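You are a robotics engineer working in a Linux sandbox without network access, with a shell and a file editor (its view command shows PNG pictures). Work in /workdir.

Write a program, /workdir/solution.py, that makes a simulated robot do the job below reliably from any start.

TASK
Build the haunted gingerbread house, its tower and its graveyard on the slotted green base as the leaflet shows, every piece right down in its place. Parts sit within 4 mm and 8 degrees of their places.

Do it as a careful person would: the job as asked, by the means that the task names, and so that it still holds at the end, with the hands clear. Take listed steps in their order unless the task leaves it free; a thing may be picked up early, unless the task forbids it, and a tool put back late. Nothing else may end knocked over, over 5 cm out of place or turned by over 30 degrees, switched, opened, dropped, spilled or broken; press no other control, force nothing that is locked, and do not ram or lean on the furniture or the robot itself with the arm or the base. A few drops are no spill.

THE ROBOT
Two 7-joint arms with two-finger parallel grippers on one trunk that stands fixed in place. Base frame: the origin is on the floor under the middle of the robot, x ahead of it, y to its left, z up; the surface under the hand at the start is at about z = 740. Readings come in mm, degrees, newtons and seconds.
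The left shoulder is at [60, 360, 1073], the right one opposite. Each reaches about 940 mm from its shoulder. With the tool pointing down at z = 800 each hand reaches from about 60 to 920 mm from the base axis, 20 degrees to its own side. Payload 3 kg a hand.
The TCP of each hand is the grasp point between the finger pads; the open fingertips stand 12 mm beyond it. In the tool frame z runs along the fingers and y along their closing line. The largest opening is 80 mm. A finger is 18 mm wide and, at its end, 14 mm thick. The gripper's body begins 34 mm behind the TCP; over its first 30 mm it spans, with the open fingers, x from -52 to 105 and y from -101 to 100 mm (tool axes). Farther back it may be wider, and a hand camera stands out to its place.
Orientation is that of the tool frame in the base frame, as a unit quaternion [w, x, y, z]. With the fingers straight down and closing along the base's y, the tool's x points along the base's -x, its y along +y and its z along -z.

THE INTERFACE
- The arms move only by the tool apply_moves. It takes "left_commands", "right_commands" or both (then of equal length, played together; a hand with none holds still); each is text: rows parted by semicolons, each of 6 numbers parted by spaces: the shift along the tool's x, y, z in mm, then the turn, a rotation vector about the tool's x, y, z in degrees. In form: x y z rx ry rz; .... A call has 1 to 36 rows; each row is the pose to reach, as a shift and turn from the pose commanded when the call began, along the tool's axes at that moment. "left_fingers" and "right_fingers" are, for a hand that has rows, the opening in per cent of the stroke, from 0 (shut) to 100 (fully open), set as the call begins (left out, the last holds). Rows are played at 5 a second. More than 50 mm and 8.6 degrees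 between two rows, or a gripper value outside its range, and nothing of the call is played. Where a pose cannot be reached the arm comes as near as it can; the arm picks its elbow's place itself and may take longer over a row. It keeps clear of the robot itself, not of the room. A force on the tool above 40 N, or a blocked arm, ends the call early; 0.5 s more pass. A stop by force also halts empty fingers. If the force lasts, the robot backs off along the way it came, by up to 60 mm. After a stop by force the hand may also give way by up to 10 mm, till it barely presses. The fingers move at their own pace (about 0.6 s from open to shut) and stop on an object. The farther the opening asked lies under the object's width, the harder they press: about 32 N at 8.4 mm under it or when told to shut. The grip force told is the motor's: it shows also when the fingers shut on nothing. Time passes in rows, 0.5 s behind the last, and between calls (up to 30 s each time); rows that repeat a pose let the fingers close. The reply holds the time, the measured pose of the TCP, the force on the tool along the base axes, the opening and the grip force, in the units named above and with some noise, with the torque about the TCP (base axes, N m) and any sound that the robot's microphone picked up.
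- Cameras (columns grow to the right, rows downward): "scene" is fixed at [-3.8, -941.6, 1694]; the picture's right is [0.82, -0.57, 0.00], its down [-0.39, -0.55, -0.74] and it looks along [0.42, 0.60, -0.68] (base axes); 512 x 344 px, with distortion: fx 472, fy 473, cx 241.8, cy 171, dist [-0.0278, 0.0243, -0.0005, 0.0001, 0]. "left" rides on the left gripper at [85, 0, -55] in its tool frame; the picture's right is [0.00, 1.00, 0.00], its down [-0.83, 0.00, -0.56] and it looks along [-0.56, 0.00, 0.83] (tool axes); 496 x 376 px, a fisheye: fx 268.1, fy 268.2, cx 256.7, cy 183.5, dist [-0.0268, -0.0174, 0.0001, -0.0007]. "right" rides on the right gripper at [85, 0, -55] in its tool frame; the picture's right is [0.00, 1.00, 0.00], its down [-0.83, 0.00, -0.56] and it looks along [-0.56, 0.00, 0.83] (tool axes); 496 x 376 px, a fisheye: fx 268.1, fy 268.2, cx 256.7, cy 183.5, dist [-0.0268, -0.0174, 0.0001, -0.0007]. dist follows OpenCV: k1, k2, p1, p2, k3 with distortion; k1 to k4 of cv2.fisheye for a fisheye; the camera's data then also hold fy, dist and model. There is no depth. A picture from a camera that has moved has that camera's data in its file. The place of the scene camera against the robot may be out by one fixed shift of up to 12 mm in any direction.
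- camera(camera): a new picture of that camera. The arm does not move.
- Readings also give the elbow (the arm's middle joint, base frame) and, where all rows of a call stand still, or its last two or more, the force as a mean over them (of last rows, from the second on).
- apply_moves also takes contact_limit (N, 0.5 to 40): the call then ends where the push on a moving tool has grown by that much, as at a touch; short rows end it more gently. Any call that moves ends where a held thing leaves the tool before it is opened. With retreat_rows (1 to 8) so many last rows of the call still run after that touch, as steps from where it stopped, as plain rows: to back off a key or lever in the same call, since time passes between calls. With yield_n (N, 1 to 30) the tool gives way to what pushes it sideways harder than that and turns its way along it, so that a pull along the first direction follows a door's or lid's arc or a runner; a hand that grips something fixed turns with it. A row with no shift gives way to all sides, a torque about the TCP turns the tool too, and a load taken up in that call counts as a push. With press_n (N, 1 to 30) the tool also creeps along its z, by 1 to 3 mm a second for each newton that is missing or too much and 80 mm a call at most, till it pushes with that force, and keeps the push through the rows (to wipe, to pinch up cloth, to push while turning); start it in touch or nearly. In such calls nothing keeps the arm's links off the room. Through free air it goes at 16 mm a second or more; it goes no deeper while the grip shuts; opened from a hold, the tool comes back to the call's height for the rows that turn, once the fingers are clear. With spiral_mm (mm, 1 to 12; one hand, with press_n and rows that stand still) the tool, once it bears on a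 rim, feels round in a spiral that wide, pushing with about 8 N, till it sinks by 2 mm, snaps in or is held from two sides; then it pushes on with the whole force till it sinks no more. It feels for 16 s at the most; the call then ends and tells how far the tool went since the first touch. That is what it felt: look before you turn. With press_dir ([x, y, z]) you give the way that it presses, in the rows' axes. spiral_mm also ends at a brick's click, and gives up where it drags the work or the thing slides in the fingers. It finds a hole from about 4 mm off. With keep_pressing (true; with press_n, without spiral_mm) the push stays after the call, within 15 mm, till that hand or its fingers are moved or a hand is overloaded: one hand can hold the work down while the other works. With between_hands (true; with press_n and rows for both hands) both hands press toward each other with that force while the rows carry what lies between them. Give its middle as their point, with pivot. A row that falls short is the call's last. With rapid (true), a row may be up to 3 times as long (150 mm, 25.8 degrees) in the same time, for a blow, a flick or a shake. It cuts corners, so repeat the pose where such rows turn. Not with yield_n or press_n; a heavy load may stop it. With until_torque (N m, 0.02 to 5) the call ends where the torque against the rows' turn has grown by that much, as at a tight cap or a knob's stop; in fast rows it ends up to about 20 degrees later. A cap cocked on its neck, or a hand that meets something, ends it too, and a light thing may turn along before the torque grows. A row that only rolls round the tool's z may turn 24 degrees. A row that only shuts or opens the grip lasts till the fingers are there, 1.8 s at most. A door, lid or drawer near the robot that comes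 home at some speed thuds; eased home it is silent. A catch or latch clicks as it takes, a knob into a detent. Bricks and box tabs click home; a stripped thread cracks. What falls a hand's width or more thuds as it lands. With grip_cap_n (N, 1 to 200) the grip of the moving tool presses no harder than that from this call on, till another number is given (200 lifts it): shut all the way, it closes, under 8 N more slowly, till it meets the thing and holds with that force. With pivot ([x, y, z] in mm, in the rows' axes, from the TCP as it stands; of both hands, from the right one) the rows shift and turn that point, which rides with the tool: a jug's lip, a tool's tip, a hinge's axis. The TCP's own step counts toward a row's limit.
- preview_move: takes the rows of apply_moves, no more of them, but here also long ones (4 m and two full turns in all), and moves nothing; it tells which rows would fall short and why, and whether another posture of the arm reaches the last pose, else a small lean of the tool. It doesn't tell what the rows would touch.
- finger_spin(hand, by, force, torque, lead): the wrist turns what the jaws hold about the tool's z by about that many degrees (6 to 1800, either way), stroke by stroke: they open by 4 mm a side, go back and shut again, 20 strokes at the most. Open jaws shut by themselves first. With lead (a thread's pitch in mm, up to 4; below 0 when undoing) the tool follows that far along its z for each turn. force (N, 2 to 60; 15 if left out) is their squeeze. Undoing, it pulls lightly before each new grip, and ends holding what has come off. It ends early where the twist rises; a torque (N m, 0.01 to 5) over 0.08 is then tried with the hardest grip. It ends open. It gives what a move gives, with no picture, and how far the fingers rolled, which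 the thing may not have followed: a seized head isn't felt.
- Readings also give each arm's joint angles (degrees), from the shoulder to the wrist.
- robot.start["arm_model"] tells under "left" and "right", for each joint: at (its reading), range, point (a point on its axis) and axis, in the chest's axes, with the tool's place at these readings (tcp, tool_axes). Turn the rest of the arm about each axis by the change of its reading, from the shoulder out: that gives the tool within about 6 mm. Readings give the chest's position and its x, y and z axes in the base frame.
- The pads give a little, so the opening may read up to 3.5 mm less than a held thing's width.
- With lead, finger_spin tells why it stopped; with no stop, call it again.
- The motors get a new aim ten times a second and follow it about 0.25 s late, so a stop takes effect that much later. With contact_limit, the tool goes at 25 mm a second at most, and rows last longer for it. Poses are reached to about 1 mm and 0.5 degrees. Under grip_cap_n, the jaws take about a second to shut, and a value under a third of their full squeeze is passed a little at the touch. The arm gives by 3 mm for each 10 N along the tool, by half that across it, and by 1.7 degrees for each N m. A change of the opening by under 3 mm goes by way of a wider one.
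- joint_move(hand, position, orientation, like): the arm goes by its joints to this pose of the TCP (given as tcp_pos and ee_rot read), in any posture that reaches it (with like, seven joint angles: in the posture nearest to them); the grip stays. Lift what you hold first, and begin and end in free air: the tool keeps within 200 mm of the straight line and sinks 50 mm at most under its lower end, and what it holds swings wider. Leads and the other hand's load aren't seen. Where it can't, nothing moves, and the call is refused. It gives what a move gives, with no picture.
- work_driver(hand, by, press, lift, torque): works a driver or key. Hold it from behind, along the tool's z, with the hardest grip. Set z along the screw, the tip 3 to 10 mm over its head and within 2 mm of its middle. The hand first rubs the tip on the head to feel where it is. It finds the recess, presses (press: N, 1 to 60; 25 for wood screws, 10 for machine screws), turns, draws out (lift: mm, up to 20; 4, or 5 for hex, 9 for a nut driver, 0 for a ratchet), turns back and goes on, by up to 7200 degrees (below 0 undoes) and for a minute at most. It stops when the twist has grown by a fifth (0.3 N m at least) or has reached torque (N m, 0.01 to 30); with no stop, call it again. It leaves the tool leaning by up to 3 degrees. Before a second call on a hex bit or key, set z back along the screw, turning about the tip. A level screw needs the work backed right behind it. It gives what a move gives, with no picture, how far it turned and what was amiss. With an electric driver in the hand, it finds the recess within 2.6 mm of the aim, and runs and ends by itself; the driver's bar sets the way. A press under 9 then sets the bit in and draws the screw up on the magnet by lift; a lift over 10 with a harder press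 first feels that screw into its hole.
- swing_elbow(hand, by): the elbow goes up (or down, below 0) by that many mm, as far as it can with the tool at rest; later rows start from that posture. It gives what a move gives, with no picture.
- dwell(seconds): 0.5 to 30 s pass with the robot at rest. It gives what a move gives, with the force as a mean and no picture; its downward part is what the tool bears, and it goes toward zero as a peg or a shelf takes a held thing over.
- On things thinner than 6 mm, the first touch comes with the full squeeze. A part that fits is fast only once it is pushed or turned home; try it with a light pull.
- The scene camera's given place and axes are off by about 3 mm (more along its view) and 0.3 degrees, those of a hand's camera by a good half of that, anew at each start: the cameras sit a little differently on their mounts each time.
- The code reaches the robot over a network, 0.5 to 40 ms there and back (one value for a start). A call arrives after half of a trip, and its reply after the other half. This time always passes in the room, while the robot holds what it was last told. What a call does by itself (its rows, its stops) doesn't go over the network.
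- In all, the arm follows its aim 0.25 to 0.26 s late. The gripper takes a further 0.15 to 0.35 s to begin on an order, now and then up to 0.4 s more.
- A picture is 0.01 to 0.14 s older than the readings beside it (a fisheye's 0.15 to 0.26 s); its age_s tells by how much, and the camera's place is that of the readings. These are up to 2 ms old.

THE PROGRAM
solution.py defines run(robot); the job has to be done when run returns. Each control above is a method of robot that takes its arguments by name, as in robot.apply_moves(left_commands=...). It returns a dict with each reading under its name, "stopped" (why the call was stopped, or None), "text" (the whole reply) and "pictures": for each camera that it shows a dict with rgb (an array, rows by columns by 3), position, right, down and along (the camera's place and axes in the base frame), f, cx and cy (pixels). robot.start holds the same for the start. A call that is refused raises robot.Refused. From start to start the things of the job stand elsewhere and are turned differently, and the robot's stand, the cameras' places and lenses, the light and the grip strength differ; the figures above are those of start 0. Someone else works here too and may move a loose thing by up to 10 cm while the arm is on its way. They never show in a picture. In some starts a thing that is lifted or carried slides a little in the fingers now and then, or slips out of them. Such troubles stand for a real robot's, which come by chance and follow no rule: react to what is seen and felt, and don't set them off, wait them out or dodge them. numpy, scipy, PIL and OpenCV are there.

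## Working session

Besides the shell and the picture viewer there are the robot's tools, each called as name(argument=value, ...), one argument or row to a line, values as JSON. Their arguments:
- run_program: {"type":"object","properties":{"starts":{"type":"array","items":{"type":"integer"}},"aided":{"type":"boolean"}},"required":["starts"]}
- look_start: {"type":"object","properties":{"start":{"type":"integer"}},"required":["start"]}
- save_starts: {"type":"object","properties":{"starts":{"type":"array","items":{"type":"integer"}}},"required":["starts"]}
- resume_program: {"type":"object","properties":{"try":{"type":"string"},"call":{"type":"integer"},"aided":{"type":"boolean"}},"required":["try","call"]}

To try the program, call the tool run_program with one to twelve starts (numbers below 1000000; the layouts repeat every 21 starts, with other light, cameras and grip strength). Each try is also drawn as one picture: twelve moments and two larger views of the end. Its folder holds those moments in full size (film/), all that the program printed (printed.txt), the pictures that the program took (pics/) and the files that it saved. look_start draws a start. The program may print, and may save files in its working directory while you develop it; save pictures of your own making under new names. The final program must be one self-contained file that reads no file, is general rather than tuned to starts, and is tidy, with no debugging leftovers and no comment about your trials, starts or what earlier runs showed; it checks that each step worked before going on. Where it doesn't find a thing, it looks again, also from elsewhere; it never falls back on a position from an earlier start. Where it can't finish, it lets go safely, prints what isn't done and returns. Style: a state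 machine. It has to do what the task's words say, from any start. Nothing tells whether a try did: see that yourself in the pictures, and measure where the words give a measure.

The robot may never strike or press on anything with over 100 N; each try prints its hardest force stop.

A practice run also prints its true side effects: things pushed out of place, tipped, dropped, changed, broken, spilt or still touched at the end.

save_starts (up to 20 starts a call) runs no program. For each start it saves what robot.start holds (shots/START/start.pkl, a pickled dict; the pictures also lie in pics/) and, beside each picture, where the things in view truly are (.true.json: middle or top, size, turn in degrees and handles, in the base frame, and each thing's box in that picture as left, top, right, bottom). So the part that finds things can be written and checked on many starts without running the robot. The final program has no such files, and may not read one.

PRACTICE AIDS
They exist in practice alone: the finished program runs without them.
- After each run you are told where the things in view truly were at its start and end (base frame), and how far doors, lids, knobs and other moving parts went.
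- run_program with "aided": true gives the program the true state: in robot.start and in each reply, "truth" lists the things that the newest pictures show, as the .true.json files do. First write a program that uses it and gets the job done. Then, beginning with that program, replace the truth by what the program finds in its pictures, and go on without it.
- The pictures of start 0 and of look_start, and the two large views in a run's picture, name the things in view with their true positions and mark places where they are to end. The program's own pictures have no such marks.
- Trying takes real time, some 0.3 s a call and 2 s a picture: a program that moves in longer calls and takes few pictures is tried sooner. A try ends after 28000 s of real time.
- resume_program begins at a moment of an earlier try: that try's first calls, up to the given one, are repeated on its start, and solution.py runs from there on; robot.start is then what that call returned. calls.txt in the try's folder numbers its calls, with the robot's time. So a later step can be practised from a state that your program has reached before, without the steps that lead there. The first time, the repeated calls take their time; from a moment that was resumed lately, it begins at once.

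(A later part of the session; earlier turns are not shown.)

```bash
cd /workdir/dev; cat src/45_plan.py src/40_world.py
```

```text
@dataclass
class Leg:
    """One carrying of a part.
    place: where it is let go; if that is into the other hand, that hand's leg is the next.
    later: what each twist there costs later; twist: by how many of its sides it is turned there.
    grasp, width: the tool's pose in the part, and the part's width there (none if the part is dragged).
    joints, opening: for picking it up or, once it is held, for letting it go.
    seating: the one into which the fingers tip it as they close, if they do."""
    cost: float
    part: Thing
    place: Place
    later: np.ndarray
    twist: int
    hand: str
    grasp: np.ndarray
    width: float
    joints: np.ndarray
    opening: float
    seating: int
    next: object = None


def gripped_pose(part, seating):
    return part.kind.seatings(part.pose)[seating] if seating else part.pose


def cheapest(legs):
    """The cheapest of these legs; None if none of them can be gone."""
    return min((leg for leg in legs if leg and leg.cost < np.inf), key=lambda leg: leg.cost, default=None)


FACED, WELL_FACED = 0.35, 1.2


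def heading_costs(part):
    """The cost of each twist at the part's place, for showing another side than the leaflet does."""
    kind = part.kind
    return ((20 if kind.faces == 1 else 3) * (part.faced > FACED)
            * (np.arange(kind.sides) % (kind.sides // kind.faces) > 0))


# Points all over the bench and beside it, and a round patch of points about one.
SITES = np.array(list(product(range(-465, 466, 15), range(-120, 121, 15), [0])), float)
PATCH = np.vstack([[0, 0], circle(0.5, 6), circle(1, 12)]) @ np.eye(2, 3)
# Poses over the bench at which the hands may meet; x points from the left one to the right one.
MEETINGS = np.array([shift(x, y, z) @ turn(z=heading) @ turn(x=roll) for x, y, z, heading, roll in product(
    (-260, -190, 0, 190, 260), (-100, -20), (90, 140, 210), (-30, 0, 30), range(0, 360, 30))])
# Ways to drag a part, and turns of a tool that presses on it.
DRAGS = np.array([shift(*way) for length in (25, 50, 80) for way in circle(length, 12)])
PRESSINGS = np.array([turn(z=heading) @ turn(*lean * way) @ DOWN for heading in range(0, 360, 30)
                      for lean, ways in ((0, 1), (20, 4), (40, 4)) for way in circle(1, ways)])


class Ways:
    """The ways in which a part can be carried from where it is, or from another seating in its socket."""
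    STOPOVER, HANDOVER = 3.0, 5.0

    def __init__(self, world, arms, part, seating=0):
        self.world, self.arms, self.part, self.seating, self.barred = world, arms, part, seating, []
        self.terrain, self.grasps = Terrain(world.seen(part)), grasps_of(part.kind)

    @cached_property
    def start(self):
        """The stances at the part as it is, with a price on those that are like a misgrip."""
        start = self.at(gripped_pose(self.part, self.seating), self.part.seated)
        for here, tool in product(start, self.part.misgrips):
            alike = np.linalg.norm(here.tools[..., :3, 3] - tool[:3, 3], axis=-1) < 9
            alike &= (np.abs(here.tools[..., :3, 1] @ tool[:3, 1]) > 0.9) & (here.tools[..., :3, 2] @ tool[:3, 2] > 0.9)
            here.pick_cost += 1.5 * alike
        return start

    def pick_cost(self):
        return min(here.pick_cost.min() for here in self.start)

    def at(self, pose, seated=True):
        return [stances(self.terrain, self.arms[hand], self.grasps, pose, seated) for hand in HANDS]

    def costs(self, start, end):
        """The cost of each way between two poses: by the twist at the end, hand, side and number."""
        return np.array([[here.pick_cost + np.roll(there.put_cost, -twist, 0) for here, there in zip(start, end)]
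                         for twist in range(self.part.kind.sides)])

    def pick_leg(self, costs, place, later=None, twist=0):
        """The leg that begins with the cheapest of these grasps (by hand, side and number)."""
        hand, side, number = np.unravel_index(costs.argmin(), costs.shape)
        here = self.start[hand]
        return Leg(costs.min(), self.part, place, later, twist, HANDS[hand], self.grasps.tools[side, number],
                   self.grasps.widths[number], here.joints[side, number],
                   min(STROKE, here.pick_opening[side, number] + 25 * bool(self.seating)), self.seating)

    def leg(self, place, end, later):
        """The best leg to this place, given what each twist there costs later."""
        costs = self.costs(self.start, end) + np.reshape(later, (-1, 1, 1, 1))
        twist = costs.min((1, 2, 3)).argmin()
        return self.pick_leg(costs[twist], place, later, twist)

    def passed(self, costs):
        """Given what each grasp (by hand, side and number) costs from then on, the same if the other hand
        first takes over."""
        return np.array([[(passing_costs(self.part.kind) + np.roll(taken, -side, 0)).min((1, 2))
                          for side in range(len(taken))]
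                         for taken in costs[::-1]]) + self.HANDOVER + self.part.stopovers

    def handover(self, costs):
        """The best leg into the other hand, given what each grasp costs from then on."""
        return self.pick_leg(self.passed(costs) + [here.pick_cost for here in self.start],
                             Place(0, self.part.name, None, "air"))

    def by_other_hand(self, ends):
        """The first leg of the best way to one of these ends (a place, the stances there and what each twist there
        costs later) on which the part is passed from hand to hand once or twice."""
        costs = np.full((len(HANDS), *self.grasps.tools.shape[:2]), np.inf)
        for place, stances, later in ends:
            for twist, price in enumerate(later if place not in self.barred else ()):
                costs = np.minimum(costs, [np.roll(there.put_cost, -twist, 0) + price for there in stances])
        return self.handover(np.minimum(costs, self.passed(costs)))

    def rests(self):
        """Places on level, free patches beside the base and its path where the part can be laid, in each way
        and heading."""
        world, part = self.world, self.part
        patches = carry(world.bench.pose, SITES[:, None] + max(26, 0.8 * part.shape.radius) * PATCH)
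        patches[..., 2] = world.floor(patches) + 20
        middles = patches[:, 0]
        free = (np.ptp(patches[..., 2], axis=1) == 0) & (self.terrain.room(patches) > 19)
        free &= cdist(middles, [pose[:3, 3] for pose in [world.base.pose, *world.path]]).min(1) > 190
        nearest = np.min([np.linalg.norm(middles - other.middle, axis=1) for other in world.seen(part)], axis=0)
        merits = np.minimum(nearest, 130) - 0.2 * np.linalg.norm(middles - part.middle, axis=1) - 0.2 * middles[:, 0]
        for _ in range(2):
            if free.any():
                middle = middles[free][merits[free].argmax()]
                free &= np.linalg.norm(middles - middle, axis=1) > 100
                for tilt, heading in product(part.kind.rests[bool(part.kind.peg):], range(0, 360, 60)):
                    pose = shift(*middle) @ turn(z=heading) @ turn(x=tilt) @ shift(*-part.shape.middle)
                    yield Place(0, part.name, inverse(world.bench.pose) @ world.laid_down(part.shape, pose),
                                "bench", False)

    def stopover(self, stop, end, later):
        """A socket, the stances there and, by the part's twist there, the least cost of taking it on to the end."""
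        middle = self.at(self.world.goal(stop))
        costs = self.costs(middle, end).min((1, 2, 3))
        least = np.array([np.min(costs + np.roll(later, -twist)) for twist in range(len(later))])
        return stop, middle, least + self.STOPOVER + self.part.stopovers + (stop.on == "base")

    def first_leg(self, place):
        """The first leg of the best way to this place of the leaflet, if there is one. If the direct way is hard, the
        part may be gripped anew in a socket on the way, or be passed from hand to hand once or twice."""
        end, later = self.at(self.world.goal(place)), heading_costs(self.part)
        ends = [(place, end, later)]
        best = cheapest([self.leg(*ends[0])])
        if max(self.pick_cost(), min(there.put_cost.min() for there in end)) == np.inf:
            return None
        if not best or best.cost > 6 + self.part.stopovers:
            ends += [self.stopover(stop, end, later) for stop in self.world.sockets(self.part)]
            best = cheapest(self.leg(*each) for each in ends)
        if not best or best.cost > 9 + self.part.stopovers:
            best = cheapest([best, self.by_other_hand(ends)])
        return best

    def shelves(self, places):
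        """These places as ends, each with the cost of picking the part up there again."""
        middles = [(place, self.at(self.world.goal(place), place.socket)) for place in places]
        return [(place, middle, np.full(self.part.kind.sides, min(there.pick_cost.min() for there in middle)))
                for place, middle in middles]

    def leg_aside(self):
        """The first leg that puts the part aside where it is handy, in a rack if that can be; None if there is none."""
        ends = self.shelves(socket for socket in self.world.sockets(self.part) if socket.on == "bench")
        return (cheapest(self.leg(*end) for end in ends)
                or cheapest([self.part.stopovers < 6 and self.by_other_hand(ends)])
                or cheapest(self.leg(*end) for end in self.shelves(self.rests())))

    def drag_ends(self):
        """The poses to which the part can slide freely, and not towards the table's edge, each after its cost."""
        world, part = self.world, self.part
        skin, ends = carry(part.pose, part.shape.skin[::3]), []
        for drag in DRAGS:
            points = skin + np.linspace(0, drag[:3, 3], 12)[:, None]
            sunk = (self.terrain.heights(points) > points[..., 2] + 2).sum(1)
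            first, last = carry(inverse(world.bench.pose), points.mean(1))[[0, -1], 1]
            if sunk.max() == sunk[0] and last > min(first, -110):
                end = drag @ part.pose
                cost = min(there.pick_cost.min() for there in self.at(world.laid_down(part.shape, end), False))
                ends.append((min(cost, 15) + sunk[-1] + np.linalg.norm(drag[:3, 3]) / 40, end))
        return sorted(ends, key=lambda end: end[0])

    def drag(self):
        """The leg on which the fingertips, pressed on top of the part, slide it to where it is easier to grip."""
        part, terrain, gap = self.part, self.terrain, 4.0
        top = np.append(part.middle[:2], Terrain([part]).heights(part.middle))
        edges = np.sign(PRESSINGS[:, 2, :3].round(3)) * (9, 15, TIP_Z)
        tools = shift(*top) @ PRESSINGS @ np.array([shift(*edge) for edge in edges])
        grasps, legs = inverse(part.pose) @ tools, []
        for price, end in self.drag_ends():
            stops = [tools, tools @ shift(z=-APPROACH), (part.pose + end) / 2 @ grasps, end @ grasps]
            for hand, arm in self.arms.items():
                joints, costs = arm.solve(tools)[0], price + angle_between(tools[:, :3, 2], -UP) / 15
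                for poses in stops:
                    postures, strains = arm.solve(poses, joints)
                    rooms = np.minimum(terrain.finger_room(poses, gap), terrain.arm_room(poses, arm.balls(postures)))
                    costs += (strains + crowding(rooms)) / 2
                place = Place(0, part.name, inverse(self.world.bench.pose) @ end, "bench", False)
                best = costs.argmin()
                legs.append(Leg(costs[best], part, place, None, 0, hand, grasps[best], 0, joints[best], gap, 0))
        return cheapest(legs)


class WaysOn(Ways):
    """The ways in which the part of a leg can be carried on as it sits in the hand, but not to the barred places."""

    def __init__(self, body, leg, barred):
        super().__init__(body.world, body.arms, leg.part)
        self.last, self.barred, self.joints = leg, barred, body.joints(leg.hand)
        self.grasp = inverse(body.loads[leg.hand][1])
        tools = np.array([[leg.part.kind.twist(side) @ self.grasp] for side in range(leg.part.kind.sides)])
        self.held = Grasps(tools, np.array([leg.width]), np.zeros(1))

    def pick_cost(self):
        return 0.0

    def leg(self, place, _, later):
        """The leg to this place. If the fingers would touch down before the part, it is let go a little high."""
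        last = self.last
        for rise in (0, 3.5):
            end = stances(self.terrain, self.arms[last.hand], self.held,
                          shift(z=rise) @ self.world.goal(place), place.socket)
            if np.isfinite(end.put_cost[:, 0] + later).any():
                break
        costs = (end.put_cost[:, 0] + later
                 + np.linalg.norm((end.joints[:, 0] - self.joints) * JOINT_WEIGHTS, axis=1) / 150)
        twist = np.argmin(costs + 2 * (place is last.place) * (np.arange(len(costs)) != last.twist))
        cost = np.inf if place in self.barred else costs[twist]
        return replace(last, cost=cost, place=place, later=later, twist=twist, grasp=self.grasp,
                       joints=end.joints[twist, 0], opening=end.put_opening[twist, 0], next=None)

    def meeting(self, grasps):
        """The best pose for the part while the hands hold it with these grasps, its cost, and by hand the postures
        there and a stand-off away."""
        world, shape = self.world, self.part.shape
        across = Rotation.align_vectors([grasps["left"][:3, 2] - grasps["right"][:3, 2]], [(1, 0, 0)])[0]
        poses = world.bench.pose @ MEETINGS @ inverse(pose_of(shape.middle, across.as_matrix()))
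        costs = ((MEETINGS[:, 2, 3] - MEETINGS[:, 1, 3]) / 60
                 + 3 * (world.floor(carry(poses, shape.middle[None])[:, 0]) == BASE_Z))
        costs += crowding(self.terrain.room(carry(poses, shape.corners)) - 13)
        postures = {}
        for hand, grasp in grasps.items():
            arm, tools = self.arms[hand], poses @ grasp
            near = arm.solve(tools)[0]
            for back in (0, STAND_OFF):
                postures[hand, back], strains = arm.solve(tools @ shift(z=-back), near)
                rooms = self.terrain.arm_room(tools @ shift(z=-back), arm.balls(postures[hand, back]))
                costs += strains + crowding(rooms - 6) + (angle_between(tools[:, :3, 2], -UP) / 75) ** 2
        costs += np.linalg.norm((postures[self.last.hand, 0] - self.joints) * JOINT_WEIGHTS, axis=1) / 100
        return poses[costs.argmin()], costs.min(), {key: joints[costs.argmin()] for key, joints in postures.items()}

    def handover(self, costs):
        last, giver, taker = self.last, self.last.hand, OTHER[self.last.hand]
        costs = costs[HANDS.index(taker)] + taking_costs(self.part.kind, self.grasp, last.width)
        for side, number in zip(*np.unravel_index(np.argsort(costs, axis=None)[:5], costs.shape)):
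            grasp, width = self.grasps.tools[side, number], self.grasps.widths[number]
< truncated lines 261-356 >
...its ends, draws the base by one stroke."""
    ways = Ways(world, arms, place.part)
    ends = ways.at(next_stroke(world)[-1] @ inverse(world.base.pose) @ place.part.pose)
    for here, there in zip(ways.start, ends):
        fit_for_it = (ways.grasps.widths > 2 * PANEL) & (np.abs(there.joints - here.joints)[..., 6] < 150)
        here.pick_cost += np.where(fit_for_it, ways.grasps.tools[0, :, 2, 3] / 5, np.inf)
    return cheapest([ways.leg(place, ends, np.array([0, np.inf]))])


def swept_parts(world):
    """The loose parts that the base would touch on its path."""
    return [part for part in world.spare_parts() if part.pose is not None and not part.seated
            and Terrain([part]).room(carry(np.array(world.path), BASE_RIM)).min() < 5]


# ----------------------------------------------------------------------------------------------
# What is on the table
# ----------------------------------------------------------------------------------------------

@dataclass(eq=False)
class Thing:
    """Something on the table. Its pose is None while it has not been seen, and doubt is how far
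    that pose may be out. A seated part has its tab or peg in a slot or hole; faced is how
    clearly its marks have been seen; a fallen part may lie anyhow. What is no part always stands at
    its level. Misgrips are the tool's poses at which it could not be picked up, and stopovers
    counts how often it has been let go short of its place."""
    name: str
    shape: Shape
    kind: Kind = None
    pose: np.ndarray = None
    doubt: float = 0.0
    seated: bool = False
    level: float = None
    faced: float = 0.0
    fallen: bool = False
    misgrips: list = field(default_factory=list)
    stopovers: int = 0

    @property
    def middle(self):
        return carry(self.pose, self.shape.middle)


def laid_on(heights, points, poses):
    """The poses moved up or down until one of the points, given in their frames, touches these heights."""
    points, poses = carry(poses, points), poses.copy()
    poses[..., 2, 3] += (heights(points) - points[..., 2]).max(-1)
    return poses


class World:
    """The things and places of the job, and the path along which the base has yet to be drawn."""

    def __init__(self):
        self.path = []
        self.base, self.bench = Thing("base", BASE, level=BASE_Z), Thing("bench", BENCH, level=RACK_Z)
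        self.leaflet = Thing("leaflet", LEAFLET, doubt=4, level=TABLE_Z)
        self.places = leaflet_places()
        self.racks = [Place(0, name, shift(x, y), "bench") for name, x, y in RACK_SLOTS + RACK_HOLES]
        self.parts = [Thing(place.kind, KINDS[place.kind].shape, KINDS[place.kind]) for place in self.places]

    def seen(self, *but):
        things = [self.base, self.bench, self.leaflet] + self.parts
        return [thing for thing in things if thing.pose is not None and thing not in but]

    def copy(self):
        things = [self.base, self.bench, self.leaflet] + self.parts
        return deepcopy(self, {id(fixed): fixed for thing in things for fixed in (thing.shape, thing.kind)})

    def open_places(self):
        return [place for place in self.places if place.part is None]

    def spare_parts(self, kind=None):
        """The parts, of this kind if one is named, that are not yet in a place of the leaflet."""
        return [part for part in self.parts
                if kind in (None, part.name) and all(place.part is not part for place in self.places)]

    def fill(self, place, part):
        """Notes that the part stands in this place, where it has been seen but upright and right down."""
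        goal = self.goal(place)
        heading = yaw_of(part.pose)
        if part.kind.sides != ROUND and part.kind.peg:
            heading = yaw_of(goal) + 360 / part.kind.sides * round((heading - yaw_of(goal)) * part.kind.sides / 360)
        place.part, part.pose = part, shift(*part.pose[:2, 3], goal[2, 3]) @ turn(z=heading)

    def reopen(self, part):
        """Notes that the part is not in a place, and so neither is what rests on it."""
        for place in self.places:
            if place.part is part:
                place.part = None
                for above in self.places:
                    if above.part and above.rests_on(place):
                        self.reopen(above.part)

    def below(self, place):
        """The place of the part that has the socket for this one, if a part has."""
        return next((other for other in self.places if other.kind == place.on), None)

    def covering_parts(self):
        """The parts that still rest on one that has to be placed anew, the topmost first."""
        places = self.open_places()
        return [part for place in places[::-1] if any(place.rests_on(other) for other in places)
                for part in self.spare_parts(place.kind)
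                if part.pose is not None and np.linalg.norm((part.pose - self.goal(place))[:3, 3]) < 35]

    def ground(self, place):
        """The base or the bench, whichever bears this place."""
        return self.base if place.step else self.bench

    def goal(self, place):
        """The pose that the part of this place is to have, as things stand now."""
        below = self.below(place)
        if below is None:
            return self.ground(place).pose @ place.pose
        goal = self.goal(below) @ place.pose
        if below.part is not None:
            goal[:2, 3] = (below.part.pose @ place.pose)[:2, 3]
            if place.on == "roof":
                goal = goal @ turn(z=(yaw_of(below.part.pose) - yaw_of(goal) + 45) % 90 - 45)
        return goal

    def floor(self, points):
        """The height of the table, mat, rack or base under each point."""
        height = np.full(points.shape[:-1], TABLE_Z)
        for slab in (self.bench, self.base):
            for solid in slab.shape.solids if slab.pose is not None else ():
                local, low, high = carry(inverse(slab.pose), points), solid.corners.min(0), solid.corners.max(0)
                over = ((local[..., :2] > low[:2]) & (local[..., :2] < high[:2])).all(-1)
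                height[over] = np.maximum(height[over], slab.pose[2, 3] + high[2])
        return height

    def is_open_table(self, points):
        """Which points are over the table where a part can lie, so not on, under or behind the leaflet."""
        over = TABLE_TOP.outside(carry(inverse(self.bench.pose), points)) < 0
        return over & (self.leaflet.pose is None
                       or LEAFLET_SHADE.outside(carry(inverse(self.leaflet.pose), points)) > 0)

    def laid_down(self, shape, poses):
        return laid_on(self.floor, shape.corners, poses)

    def sockets(self, part):
        """The free slots and holes of the racks and the base in which the part can stand."""
        others = [other.pose[:3, 3] for other in self.seen(part) if other.kind]
        return [place for place in self.racks + self.places
                if place.on in ("base", "bench") and part.kind.fits(KINDS[place.kind].peg)
                and all(np.linalg.norm(other - self.goal(place)[:3, 3]) > 20 for other in others)]

    def borne_by(self, ground):
        """The parts that are seated on the base, or those on the bench."""
        seated = [part for part in self.seen() if part.seated]
        over = [np.abs(carry(inverse(self.base.pose), part.pose[:3, 3])) < BASE.corners.max(0) for part in seated]
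        return [part for part, (x, y, _) in zip(seated, over) if (x and y) == (ground is self.base)]

    def put_ground(self, ground, pose):
        """Gives the base or the bench a new pose; what is seated on it goes along."""
        for part in self.borne_by(ground):
            part.pose = pose @ inverse(ground.pose) @ part.pose
        ground.pose = pose


@lru_cache(maxsize=64)
def heights_of(shape, pose_bytes, doubt):
    """The shape's top as seen from above, on a millimetre grid, and that grid's first corner."""
    pose = np.frombuffer(pose_bytes).reshape(4, 4)
    corners, ceiling = carry(pose, shape.corners)[:, :2], 2000.0
    low, high = np.floor(corners.min(0) - doubt).astype(int), np.ceil(corners.max(0) + doubt).astype(int) + 1
    grid = np.mgrid[low[0]:high[0], low[1]:high[1]].reshape(2, -1).T
    eyes = carry(inverse(pose), np.column_stack([grid, np.full(len(grid), ceiling)]))
    depth = np.min([solid.entry(eyes, -pose[2:3, :3]) for solid in shape.solids], axis=0)
    heights = np.maximum(ceiling - depth, 0).reshape(high - low).astype(np.float32)
    return cv2.dilate(heights, cv2.getStructuringElement(cv2.MORPH_ELLIPSE, (2 * doubt + 1,) * 2)), low


class Terrain:
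    """The heights of the table and of these things on it, to keep the robot clear of them."""
    CORNER, CELLS, MARGINS = np.array([200, -850]), np.array([1050, 1600]), (0, 1, 2, 3, 5, 7, 10, 14, 20)

    def __init__(self, things, level=TABLE_Z):
        heights = np.full(self.CELLS, 4 * level, np.int16)
        for thing in things:
            patch, low = heights_of(thing.shape, thing.pose.tobytes(), round(thing.doubt))
            (x, y), (width, depth) = np.clip(low - self.CORNER, 0, self.CELLS - patch.shape), patch.shape
            heights[x:x + width, y:y + depth] = np.maximum(heights[x:x + width, y:y + depth], 4 * patch)
        self.layers = [heights]
        for margin in range(1, self.MARGINS[-1] + 1):
            brush = cv2.getStructuringElement(cv2.MORPH_CROSS if margin % 2 else cv2.MORPH_RECT, (3, 3))
            heights = cv2.dilate(heights, brush)
            if margin in self.MARGINS:
                self.layers.append(heights)

    def cells(self, points):
        return tuple(np.moveaxis(np.clip(np.rint(points[..., :2] - self.CORNER).astype(int), 0, self.CELLS - 1), -1, 0))

    def heights(self, points):
        return self.layers[0][self.cells(points)] / 4

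    def room(self, points):
        """For each set of points (the last two axes), its distance from the terrain, up to 20 mm."""
        sets = points.reshape(-1, *points.shape[-2:])
        which, number = np.nonzero(sets[..., 2] < self.layers[0].max() / 4 + self.MARGINS[-1])
        near = sets[which, number]
        x, y = self.cells(near)
        each, doubtful = np.full(len(near), -np.inf), np.arange(len(near))
        for margin, layer in zip(self.MARGINS[::-1], self.layers[::-1]):
            doubtful = doubtful[each[doubtful] < margin]
            above = near[doubtful, 2] - layer[x[doubtful], y[doubtful]] / 4
            each[doubtful] = np.maximum(each[doubtful], np.minimum(margin, above))
        room = np.full(len(sets), float(self.MARGINS[-1]))
        np.minimum.at(room, which, each)
        return room.reshape(points.shape[:-2])

    def finger_room(self, tools, gaps):
        finger = FINGER_SKIN + np.multiply.outer(np.broadcast_to(gaps, len(tools)) / 2, (0, 1, 0))[:, None]
        return self.room(carry(tools, np.concatenate([finger, finger * MIRROR], 1)))

    def arm_room(self, tools, balls):
        """The room around the hand, less its fingers, and around the arm."""
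        under = balls[:, :, None, :3] + balls[:, :, None, 3:] * UNDERSIDE
        under = under.reshape(-1, balls.shape[1] * len(UNDERSIDE), 3)
        return np.min([self.room(carry(tools, PALM_SKIN)) - 3.5, self.room(carry(tools, WRIST_SKIN)) - 7,
                       self.room(under) - 5], axis=0)


UNDERSIDE = np.vstack([[(0, 0, -1)]] + [np.column_stack([circle(np.cos(dip), 10), np.full(10, -np.sin(dip))])
                                        for dip in (0, 0.5, 1)])


# ----------------------------------------------------------------------------------------------
# How to take hold of a part and where to put it
# ----------------------------------------------------------------------------------------------

@dataclass
class Stances:
    """An arm at a part in one pose, for every grasp (by side and number): the tool's pose, the
    posture, and the cost and the fingers' opening for picking the part up and for letting it go."""
    tools: np.ndarray
    joints: np.ndarray
    pick_cost: np.ndarray
    pick_opening: np.ndarray
    put_cost: np.ndarray
    put_opening: np.ndarray


def crowding(room):
    """The cost of having so little room."""
    return np.where(room > 0.4, (np.maximum(0, 7 - room) / 3.5) ** 2, np.inf)


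def taking_costs(kind, grasp, width):
    """The cost of each grasp (by side and number) for taking a part over from a hand that holds it with this one."""
    grasps = grasps_of(kind)
    tools = inverse(grasp) @ grasps.tools
    angles = angle_between(tools[..., :3, 2], UP)
    costs = np.where((angles > 70) & (angles < 170), grasps.costs / 2 + (np.maximum(0, angles - 120) / 40) ** 2, np.inf)
    live = np.isfinite(costs)
    costs[live] += crowding(gripper_gaps(width, tools[live], np.broadcast_to(grasps.widths, live.shape)[live]) - 2)
    return costs


@cache
def passing_costs(kind):
    """The taking costs for each grasp of the kind's first side."""
    grasps = grasps_of(kind)
    return np.array([taking_costs(kind, *grasp) + cost / 2
                     for *grasp, cost in zip(grasps.tools[0], grasps.widths, grasps.costs)])


def stances(terrain, arm, grasps, pose, seated):
    tools, sides = (pose @ grasps.tools).reshape(-1, 4, 4), len(grasps.tools)
    widths = np.tile(grasps.widths, sides)
    lean = angle_between(tools[:, :3, 2], -UP)
    cost = np.tile(grasps.costs, sides) / 2 + (lean / 55) ** 2 + (np.maximum(0, lean - 62) / 10) ** 2
    cost[lean >= 86] = np.inf
    if not seated:
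        slant = np.degrees(np.arcsin(np.abs(tools[:, 2, 1]).clip(0, 1)))
        cost += np.where(slant < 30, (slant / 12) ** 2, np.inf)
    joints, room = np.zeros((len(tools), 7)), np.zeros(len(tools))
    live = np.isfinite(cost)
    joints[live], strain = arm.solve(tools[live])
    cost[live] += np.maximum(strain, arm.solve(shift(z=APPROACH) @ tools[live], joints[live])[1])
    live = np.isfinite(cost)
    balls = arm.balls(joints[live])
    room[live] = np.minimum(terrain.arm_room(tools[live], balls),
                            terrain.arm_room(tools[live] @ shift(z=-APPROACH), balls))
    live &= room > 0
    live[live] = ball_gap(arm.all_balls(joints[live]), arm.rival) > 45
    tables = []
    for slacks in (((18, 0), (11, 0.4), (7, 1.2)), ((10, 0), (6, 0.3), (3.5, 0.8))):
        costs = np.full((len(slacks), len(tools)), np.inf)
        openings = np.minimum(STROKE, widths + np.array(slacks)[:, :1])
        for n, (_, price) in enumerate(slacks):
            rooms = [terrain.finger_room(tools[live] @ shift(z=-back), gaps[live]) + 1.5
                     for back, gaps in ((0, widths), (0, openings[n]), (APPROACH / 2, openings[n]))]
            tight = np.where(np.min(rooms, axis=0) > 2, np.min(rooms + [room[live]], axis=0), 0)
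            costs[n, live] = cost[live] + price + crowding(tight)
        tables += [costs.min(0), openings[costs.argmin(0), np.arange(len(tools))]]
    return Stances(*(table.reshape(sides, -1, *table.shape[1:]) for table in [tools, joints] + tables))
```

```bash
cd /workdir/dev; sed -n 258,362p src/45_plan.py
```

```text
        costs = costs[HANDS.index(taker)] + taking_costs(self.part.kind, self.grasp, last.width)
        for side, number in zip(*np.unravel_index(np.argsort(costs, axis=None)[:5], costs.shape)):
            grasp, width = self.grasps.tools[side, number], self.grasps.widths[number]
            pose, cost, postures = self.meeting({giver: self.grasp, taker: grasp})
            if cost < np.inf:
                air = Place(0, self.part.name, inverse(self.world.bench.pose) @ pose, "air")
                giving = replace(last, cost=costs[side, number] + self.HANDOVER + self.part.stopovers, place=air,
                                 twist=0, grasp=self.grasp, joints=postures[giver, 0],
                                 opening=min(STROKE, last.width + SLACK))
                taking = replace(giving, hand=taker, grasp=grasp, width=width, joints=postures[taker, STAND_OFF],
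                                 opening=min(STROKE, width + SLACK))
                return replace(giving, next=taking)
        return None


def best_leg(world, arms, place):
    """The first leg for filling this place with one of the parts seen, if there is one. A panel that is just out
    of reach is tipped towards the hand in its slot."""
    parts = [part for part in world.spare_parts(place.kind) if part.pose is not None]
    there = [part for part in parts if np.linalg.norm((part.pose - world.goal(place))[:3, 3]) < 25]
    return (cheapest(Ways(world, arms, part).first_leg(place) for part in there or parts)
            or cheapest(Ways(world, arms, part, seating).first_leg(place) for part in there or parts if part.seated
                        for seating in range(1, len(part.kind.seatings(part.pose)))))


def freeing_leg(world, arms, place):
    """A leg that brings a loose part for this place into the open, for want of a way to take it there."""
    loose = [part for part in world.spare_parts(place.kind) if part.pose is not None and not part.seated]
    return cheapest(ways.leg_aside() or ways.drag() for ways in (Ways(world, arms, part) for part in loose))


def rehearsal(world):
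    """Fills the open places of a copy of the world one by one, yielding the copy and the place before each."""
    world = world.copy()
    for place in world.open_places():
        yield world, place
        place.part = world.spare_parts(place.kind)[0]
        place.part.pose, place.part.seated, place.part.doubt = world.goal(place), True, 0


def within_reach(world, arms):
    """Whether the hands can let every part go at its place with ease, as the base now stands."""
    world = world.copy()
    for part in world.spare_parts():
        part.pose = None
    for later, place in rehearsal(world):
        terrain, grasps = Terrain(later.seen()), grasps_of(KINDS[place.kind])
        if all(stances(terrain, arm, grasps, later.goal(place), True).put_cost.min() > 7 for arm in arms.values()):
            return False
    return True


def shut_in(world, arms):
    """The loose parts that will be much harder to pick up in their turn than they are now."""
    parts = []
    for later, place in rehearsal(world):
        part = later.spare_parts(place.kind)[0]
        now = world.parts[later.parts.index(part)]
        if part.pose is not None and not part.seated and (cost := Ways(later, arms, part).pick_cost()) > 3.5:
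            parts += [now] * bool(cost > Ways(world, arms, now).pick_cost() + 2)
    return parts


# ----------------------------------------------------------------------------------------------
# Sliding the base to where the hands can reach all of it
# ----------------------------------------------------------------------------------------------

BASE_RIM = np.unique(BASE.edges["at"][:, :2].round(), axis=0) @ np.eye(2, 3) - 7.5 * UP
BASE_SPOTS = np.array(list(product(range(-54, 55, 3), range(-141, 61, 3), [BASE_Z - RACK_Z])))


def base_path(world):
    """Close poses that lead the base, as clear of the racks as can be, to between them and square to the
    bench. The path is empty if the base is there already, or if it would jam."""
    terrain = Terrain([world.bench] + world.borne_by(world.bench) + [world.leaflet] * (world.leaflet.pose is not None))
    start = inverse(world.bench.pose) @ world.base.pose
    spots, strides = np.array([shift(*spot) for spot in BASE_SPOTS]), cdist(BASE_SPOTS, BASE_SPOTS, "sqeuclidean")
    costs, trail = cdist([start[:3, 3]], BASE_SPOTS, "sqeuclidean")[0], []
    for heading in yaw_of(start) * np.linspace(1.1, -0.3, 80).clip(0, 1):
        poses, totals = world.bench.pose @ spots @ turn(z=heading), costs + strides
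        rooms = terrain.room(carry(poses, BASE_RIM))
        costs = totals.min(1) + np.maximum(0, 9 - rooms) ** 4 + np.maximum(0, poses[:, 0, 3] - 780)
        trail.append((poses, rooms, totals.argmin(1)))
    wish = 0, min(-15, 700 - world.bench.pose[0, 3]), 0
    spot, path = (costs + 4 * cdist([wish], BASE_SPOTS, "sqeuclidean")[0]).argmin(), []
    for poses, rooms, before in trail[::-1]:
        if rooms[spot] < 1:
            return []
        path, spot = [poses[spot]] + path, before[spot]
    return [] if is_near(world.base.pose, path[-1], 12, 4) else path


def next_stroke(world):
    """The first stretch of the base's path, short enough for the wall that draws it to stay in its slot."""
    return list(takewhile(lambda pose: is_near(world.base.pose, pose, 70, 15), world.path)) or world.path[:1]


def handle_leg(world, arms, place):
    """The leg on which the side wall in this place, gripped low by its ends, draws the base by one stroke."""
    ways = Ways(world, arms, place.part)
    ends = ways.at(next_stroke(world)[-1] @ inverse(world.base.pose) @ place.part.pose)
    for here, there in zip(ways.start, ends):
        fit_for_it = (ways.grasps.widths > 2 * PANEL) & (np.abs(there.joints - here.joints)[..., 6] < 150)
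        here.pick_cost += np.where(fit_for_it, ways.grasps.tools[0, :, 2, 3] / 5, np.inf)
    return cheapest([ways.leg(place, ends, np.array([0, np.inf]))])
```

```bash
cd /workdir/dev; cat src/90_builder.py
```

```text
# ----------------------------------------------------------------------------------------------
# The job
# ----------------------------------------------------------------------------------------------

class State(Enum):
    SURVEY = auto()
    PLAN = auto()
    FIND = auto()
    PICK = auto()
    DRAG = auto()
    DRAW = auto()
    LIFT = auto()
    CARRY = auto()
    HAND_OVER = auto()
    INSERT = auto()
    CHECK = auto()
    INSPECT = auto()
    RECOVER = auto()
    FINISH = auto()
    DONE = auto()


# Where a part may wait to be measured, in the frame of its goal.
HOVERS = [(x, y, z) for z in (22, 36, 60, 100) for x, y in ((0, 0), (0, 8), (0, -8), (8, 0), (-8, 0))]
TOUCH, PRESS = 6.0, 9.0
PATIENCE, MOST_STROKES, MOST_STEPS = 3, 25, 90


class Builder:
    """The state machine. Each state is a method that returns the next one; one that fails leads to RECOVER."""

    def __init__(self, robot):
        self.world = World()
        self.body = Body(robot, self.world)
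        self.eyes = Eyes(self.body)
        self.leg = self.origin = self.trusted = None
        self.early, self.barred, self.counts = [], [], Counter()

    def run(self):
        state = State.SURVEY
        while state is not State.DONE:
            if self.count(len(self.world.open_places())) > MOST_STEPS:
                state = State.FINISH
            try:
                state = getattr(self, state.name.lower())()
            except Exception as setback:
                print(f"{state.name.lower()}: {setback}")
                state = State.DONE if state is State.FINISH else State.RECOVER
        for place in self.world.open_places():
            print(f"not done: step {place.step}, {place.kind}")

    def count(self, event):
        """Counts an event and returns how often it has now happened."""
        self.counts[event] += 1
        return self.counts[event]

    def survey(self):
        """Finds everything, and the way along which the base has to be drawn, if it has."""
        world = self.world
        self.eyes.survey((-40, 0, 40)[self.count("survey") % 3])
        if any(part.pose is None for part in world.parts) and self.count(("missing", len(world.open_places()))) == 1:
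            return State.SURVEY
        if world.places[1].part is None and (world.path or not within_reach(world, self.body.arms)):
            self.find_path()
        self.early = None
        return State.PLAN

    def find_path(self):
        self.world.path = base_path(self.world) if self.counts["stroke"] < MOST_STROKES else []

    def plan(self):
        """Chooses the next leg: a part that is in the way, the base, or the leaflet's next part."""
        world, arms = self.world, self.body.arms
        if not world.open_places():
            return State.INSPECT
        if self.early is None:
            self.early = world.covering_parts() or (swept_parts(world) if world.path else shut_in(world, arms))
        while self.early:
            part = self.early[0]
            self.leg = part.pose is not None and self.count(part) < 6 and Ways(world, arms, part).leg_aside()
            if self.leg:
                return State.PICK
            self.early.remove(part)
        if world.path and world.places[0].part:
            self.leg = handle_leg(world, arms, world.places[0])
            if self.leg:
                return State.PICK
            world.path = []
        place = world.open_places()[0]
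        self.leg = best_leg(world, arms, place)
        if self.leg and len(self.leg.part.misgrips) > PATIENCE and not self.leg.part.seated:
            self.leg = Ways(world, arms, self.leg.part).drag() or self.leg
        if not self.leg and self.count(("cramped", place)) < 3 * PATIENCE:
            self.leg = freeing_leg(world, arms, place)
        if self.leg:
            return State.PICK
        return State.SURVEY if self.count(("no way", place)) <= PATIENCE else State.FINISH

    def find(self):
        """Looks for a part that is not where it was thought to be."""
        part, self.early, before = self.leg.part, None, self.leg.part.middle
        self.world.reopen(part)
        if self.eyes.find_again(part):
            self.trusted = part if np.linalg.norm(part.middle - before) < 4 else None
            return State.PLAN
        part.pose, part.fallen = None, True
        return State.SURVEY

    def pick(self):
        """Checks from close by where the part is, and grips it."""
        body, leg = self.body, self.leg
        hand, part, planned = leg.hand, leg.part, gripped_pose(leg.part, leg.seating) @ leg.grasp
        hover = planned @ shift(z=-APPROACH)
        body.park(OTHER[hand])
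        part.misgrips.append(planned)
        body.travel(hand, body.arms[hand].solve(hover[None], leg.joints[None])[0][0], leg.opening)
        part.misgrips.pop()
        if not self.eyes.confirm(part, self.eyes.look(hand)) and part is not self.trusted:
            return State.FIND
        tool = gripped_pose(part, leg.seating) @ leg.grasp
        if not is_near(planned, tool, 5, 10):
            return State.PLAN
        self.trusted = None
        if not leg.width:
            return State.DRAG
        met = self.reach_for(tool)
        if not met:
            body.fingers(hand, 0)
        if met or not -5 < body.gap(hand) - leg.width < 3:
            print(f"pick: the fingers {'met something at' if met else 'did not close on'} the {part.name}")
            part.misgrips.append(tool)
            part.fallen = not part.seated
            body.fingers(hand, leg.opening)
            body.slide(hand, hover, 15)
            return State.FIND
        offset = twisted(twist_of(inverse(tool) @ body.tool(hand)) * (1, 0, 1, 0, 1, 0))
        body.loads[hand], self.barred, self.counts["setback"] = (part, inverse(leg.grasp @ offset)), [], 0
        return State.DRAW if self.world.path and leg.place.part is part else State.LIFT

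    def reach_for(self, tool):
        """Brings the open fingers to this pose, or by touch to just above the floor if they are to be that
        low. Returns why they were stopped before, if they were."""
        body, hand = self.body, self.leg.hand
        low = Terrain([self.world.bench, self.world.base]).finger_room(tool[None], self.leg.opening)[0] < 2.5
        met = (body.slide(hand, tool @ shift(z=-28), 15)
               or body.slide(hand, shift(z=2 * low) @ tool, 5, contact_limit=TOUCH))
        if met:
            return met
        body.settle(hand, shift(z=2 * low) @ tool, 0.7)
        if low and body.slide(hand, shift(z=-3) @ tool, 1, contact_limit=2):
            body.slide(hand, shift(z=0.6) @ body.tool(hand))
        return None

    def drag(self):
        """Presses the fingertips lightly on top of a cramped part and slides it into the open."""
        body, hand, part = self.body, self.leg.hand, self.leg.part
        tool, way = part.pose @ self.leg.grasp, (self.goal() - part.pose)[:2, 3]
        body.slide(hand, shift(z=10) @ tool, 8, contact_limit=TOUCH)
        body.slide(hand, shift(z=-6) @ tool, 1, contact_limit=2)
        pressed = shift(z=-1.5) @ body.tool(hand)
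        body.play(hand, [pressed, *between(pressed, shift(*way) @ pressed, 4)], contact_limit=15)
        part.pose = shift(*(body.tool(hand) - pressed)[:2, 3]) @ part.pose
        part.fallen, part.misgrips = True, []
        body.play(hand, [shift(z=6) @ body.tool(hand), body.tool(hand) @ shift(z=-APPROACH)])
        return State.FIND

    def draw(self):
        """Draws the base one stroke along its path by the side wall in the hand. The base may lag behind the
        hand, so the wall is brought back over its slot, as the camera shows that, before it is let go."""
        body, world, hand, part = self.body, self.world, self.leg.hand, self.leg.part
        handle, over_slot = inverse(world.base.pose) @ body.tool(hand), self.leg.place.pose
        self.counts[len(world.open_places())] = 0
        self.count("stroke")
        stopped = body.play(hand, [pose @ handle for pose in next_stroke(world)], contact_limit=20)
        reached = body.tool(hand) @ inverse(handle)
        world.put_ground(world.base, shift(*reached[:2, 3], BASE_Z) @ turn(z=yaw_of(reached)))
        views = self.eyes.look(hand)
        seen = self.eyes.find_ground(world.base, views) and self.eyes.follow_ground(world.base, views)
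        if seen:
            lag = (world.base.pose @ over_slot - part.pose)[:2, 3]
            body.slide(hand, shift(*lag) @ body.tool(hand), 5, contact_limit=TOUCH)
        self.let_go(self.leg.opening)
        world.reopen(part)
        self.early = None
        if stopped:
            print(f"draw: the base did not go all the way: {stopped}")
        if stopped or not seen:
            return State.SURVEY
        self.find_path()
        return State.CHECK if world.path else State.SURVEY

    def lift(self):
        """Lifts the gripped part clear."""
        body, hand, part = self.body, self.leg.hand, self.leg.part
        self.origin = Place(0, part.name, inverse(self.world.bench.pose) @ part.pose, "bench", part.seated)
        part.seated, part.doubt = False, 0
        part.misgrips.append(body.tool(hand))
        body.play(hand, [shift(z=z) @ body.tool(hand) for z in (4, 10, 20, APPROACH)])
        self.keep_hold()
        part.misgrips, part.fallen = [], False
        return State.CARRY

    def holds(self):
        """Whether the leg's part is in the fingers."""
        self.body.place_loads()
        return self.body.gap(self.leg.hand) > 3

    def keep_hold(self):
        if not self.holds():
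            raise Setback(f"the {self.leg.part.name} has left the fingers")

    def goal(self):
        return self.world.goal(self.leg.place) @ self.leg.part.kind.twist(self.leg.twist)

    def take_aim(self):
        """Chooses how the part is let go as it now sits in the fingers, and another place if that has become hard."""
        ways, last, due = WaysOn(self.body, self.leg, self.barred), self.leg, self.world.open_places()[0]
        later = heading_costs(last.part) if last.place is due else last.later
        leg = last.place.on != "air" and ways.leg(last.place, None, later)
        if not leg or leg.cost > last.cost + 5:
            leg = cheapest([leg, ways.first_leg(due) if due.kind == last.part.name else None]) or ways.leg_aside()
        leg = leg or cheapest([ways.leg(self.origin, None, 0)])
        if not leg:
            raise Setback(f"there is nowhere to put the {last.part.name} as it is held")
        self.leg = leg

    def hover_posture(self):
        """A posture that holds the part over its goal, with some room around it."""
        body, hand, goal = self.body, self.leg.hand, self.goal()
        level = turn(z=yaw_of(goal))[:3, :3]
        tools = np.array([shift(*(level @ hover)) @ goal @ inverse(body.loads[hand][1]) for hover in HOVERS])
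        postures, strains = body.arms[hand].solve(tools, np.tile(self.leg.joints, (len(tools), 1)))
        rooms = body.room_along(hand, postures, body.terrain(), body.arms[OTHER[hand]].trunk, [self.leg.width])
        return postures[np.where(np.isfinite(strains), np.minimum(rooms, 5), -np.inf).argmax()]

    def carry(self):
        """Brings the part over its goal, where both cameras measure the one against the other."""
        body, eyes, hand, part = self.body, self.eyes, self.leg.hand, self.leg.part
        self.take_aim()
        body.travel(hand, self.leg.joints if self.leg.next else self.hover_posture())
        self.keep_hold()
        watcher = eyes.move_to_see([OTHER[hand]], part, [unit(part.middle - eyes.lens(each)[:3, 3])
                                                         for each in (HANDS if self.counts["setback"] else [hand])])
        views = eyes.look(hand, *[watcher] * bool(watcher))
        self.keep_hold()
        ground, below = self.world.ground(self.leg.place), self.world.below(self.leg.place)
        if not eyes.follow_ground(ground, views):
            raise Setback(f"the {ground.name} is not where it was")
        if below and not (eyes.confirm(below.part, views, 150) and below.part.seated):
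            if self.counts["setback"] >= PATIENCE - 1:
                self.world.reopen(below.part)
            raise Setback(f"the {below.kind} is not in its place")
        if not eyes.measure_load(hand, views) and not self.counts["setback"]:
            raise Setback(f"the {part.name} does not show in the fingers")
        self.take_aim()
        goal = self.goal()
        aside, angle = np.linalg.norm((goal - part.pose)[:2, 3]), apart(goal, part.pose)[1]
        if self.leg.next:
            return State.HAND_OVER
        return State.INSERT if aside < 14 and angle < 12 else State.CARRY

    def hand_over(self):
        """Holds the part out for the other hand, and lets go once that has closed on it."""
        body, part, giving, taking = self.body, self.leg.part, self.leg, self.leg.next
        body.travel(giving.hand, giving.joints)
        self.keep_hold()
        body.travel(taking.hand, taking.joints, taking.opening)
        tool = part.pose @ taking.grasp
        met = (body.slide(taking.hand, tool @ shift(z=-APPROACH), 30)
               or body.slide(taking.hand, tool, 5, contact_limit=TOUCH))
        if not met:
            body.fingers(taking.hand, 0)
        if met or not -5 < body.gap(taking.hand) - taking.width < 3:
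            body.fingers(taking.hand, taking.opening)
            body.slide(taking.hand, tool @ shift(z=-STAND_OFF), 15)
            raise Setback(f"the {taking.hand} hand did not get hold of the {part.name}")
        self.let_go(giving.opening, STAND_OFF)
        self.leg, part.stopovers = taking, part.stopovers + 1
        body.loads[taking.hand] = part, inverse(taking.grasp)
        return State.CARRY

    def insert(self):
        """Lowers the part until it touches; if it is not down yet, presses and feels for the socket."""
        body, hand, part, socket = self.body, self.leg.hand, self.leg.part, self.leg.place.socket
        tool = self.goal() @ inverse(body.loads[hand][1])
        hover, above = body.tool(hand), shift(z=PEG + 3) @ tool

        def height():
            return body.tool(hand)[2, 3] - tool[2, 3]

        def press(**options):
            down = body.tool(hand)[:3, :3].T @ -UP
            body.play(hand, [body.tool(hand)] * 6, press_n=PRESS, press_dir=down.round(4).tolist(), **options)

        stopped = body.slide(hand, shift(z=max(height(), PEG + 6)) @ tool, 5, contact_limit=TOUCH)
        stopped = stopped or body.slide(hand, above, 4, contact_limit=TOUCH)
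        if not stopped:
            body.settle(hand, above, 0.3)
            body.slide(hand, shift(z=-4) @ tool, 2, contact_limit=TOUCH if socket else 3)
        self.keep_hold()
        for low, high, options in ((2, PEG + 4, {}), (PEG / 2, PEG + 4, {"spiral_mm": 4}), (2, PEG / 2, {})):
            if socket and low < height() < high:
                press(**options)
        self.keep_hold()
        short = height()
        if short > PEG / 2:
            body.slide(hand, shift(z=hover[2, 3] - body.tool(hand)[2, 3]) @ body.tool(hand), 8)
            raise Setback(f"the {part.name} stopped {short:.0f} mm short")
        self.let_go(self.leg.opening)
        part.seated = socket
        return State.CHECK

    def let_go(self, opening, away=APPROACH):
        """Opens the fingers and draws them back, at least so far and until no piece of the part is between them."""
        body, hand = self.body, self.leg.hand
        skin = carry(body.loads[hand][1], self.leg.part.shape.skin)
        away = max(away, TIP_Z + 8 - skin[np.abs(skin[:, 0]) < 14, 2].min(initial=0))
        body.fingers(hand, opening)
        body.loads[hand] = None
        backs = 4, 12, *np.linspace(24, away, 1 + int(away / 20))
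        body.play(hand, [body.tool(hand) @ shift(z=-back) for back in backs])

    def check(self):
        """Looks whether the part that was let go sits right; only then is its place filled."""
        eyes, part, place = self.eyes, self.leg.part, self.leg.place
        if place is not self.world.open_places()[0]:
            part.stopovers, self.early = part.stopovers + 1, None
        if not place.socket:
            part.doubt = 2
            return State.PLAN
        views = eyes.look(*[hand for hand in HANDS if hand == self.leg.hand or not self.body.is_parked(hand)])
        eyes.follow_ground(self.world.ground(place), views)
        right = eyes.measure_seat(part, self.goal(), views)
        if right is None:
            part.fallen = True
            return State.FIND
        if not right:
            print(f"check: the {part.name} does not sit right")
        elif place is self.world.open_places()[0] and place.kind == part.name and self.faces_right(part, place):
            self.world.fill(place, part)
        return State.PLAN

    def faces_right(self, part, place):
        """Whether a part with one face looks the way that the leaflet shows, or can be turned no better."""
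        if part.kind.faces > 1:
            return True
        part.faced = 0.0
        self.eyes.find_face(part, [])
        return part.faced < FACED or self.count("face") > 3 or apart(part.pose, self.world.goal(place))[1] < 6

    def inspect(self):
        """Looks the finished work over. A part that no longer sits right is placed again."""
        world, eyes, views = self.world, self.eyes, []
        for _ in range(3):
            views += eyes.look_closely(world.base, views, distances=(300, 380))
        eyes.follow_ground(world.base, views)
        for place in world.places[::-1]:
            part, above = place.part, [other for other in world.places if other.rests_on(place)]
            goal = world.goal(place)
            goal = goal @ turn(z=(yaw_of(part.pose) - yaw_of(goal)) * (part.kind.sides > 2))
            verdict = judge(views, part.shape, part.pose, world.seen(part))
            looks_right = verdict.edges > 0.6 or verdict.seen < 100 or any(other.kind == "roof" for other in above)
            if looks_right and apart(part.pose, goal)[0] < 3 and all(other.part for other in above):
                continue
            if not eyes.measure_seat(part, goal, views, 3.6, 6):
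                print(f"inspect: the {part.name} no longer sits right")
                world.reopen(part)
        self.early = None
        return State.PLAN if world.open_places() and self.count("inspect") < 3 else State.FINISH

    def recover(self):
        """After a setback: goes on with the part if it is still held, else looks for it or at everything."""
        body = self.body
        body.rest()
        if not any(body.loads.values()):
            return State.SURVEY
        if self.holds() and self.count("setback") < 3 * PATIENCE:
            self.barred += [self.leg.place] * (self.counts["setback"] % PATIENCE == 0)
            return State.CARRY
        part = self.leg.part
        self.set_down()
        part.pose, part.doubt, part.fallen = self.world.laid_down(part.shape, part.pose), 15, True
        return State.FIND

    def set_down(self):
        """Lowers what is still in the fingers until it touches, and lets go."""
        body, hand = self.body, self.leg.hand
        if self.holds():
            body.slide(hand, shift(z=-300) @ body.tool(hand), 5, contact_limit=3)
            body.place_loads()
            self.let_go(min(STROKE, body.gap(hand) + 10))
        else:
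            body.loads[hand] = None
            body.fingers(hand, 12)

    def finish(self):
        """Lets go and takes the hands away."""
        if any(self.body.loads.values()):
            self.set_down()
        for hand in HANDS:
            self.body.park(hand)
        return State.DONE


def run(robot):
    Builder(robot).run()
```

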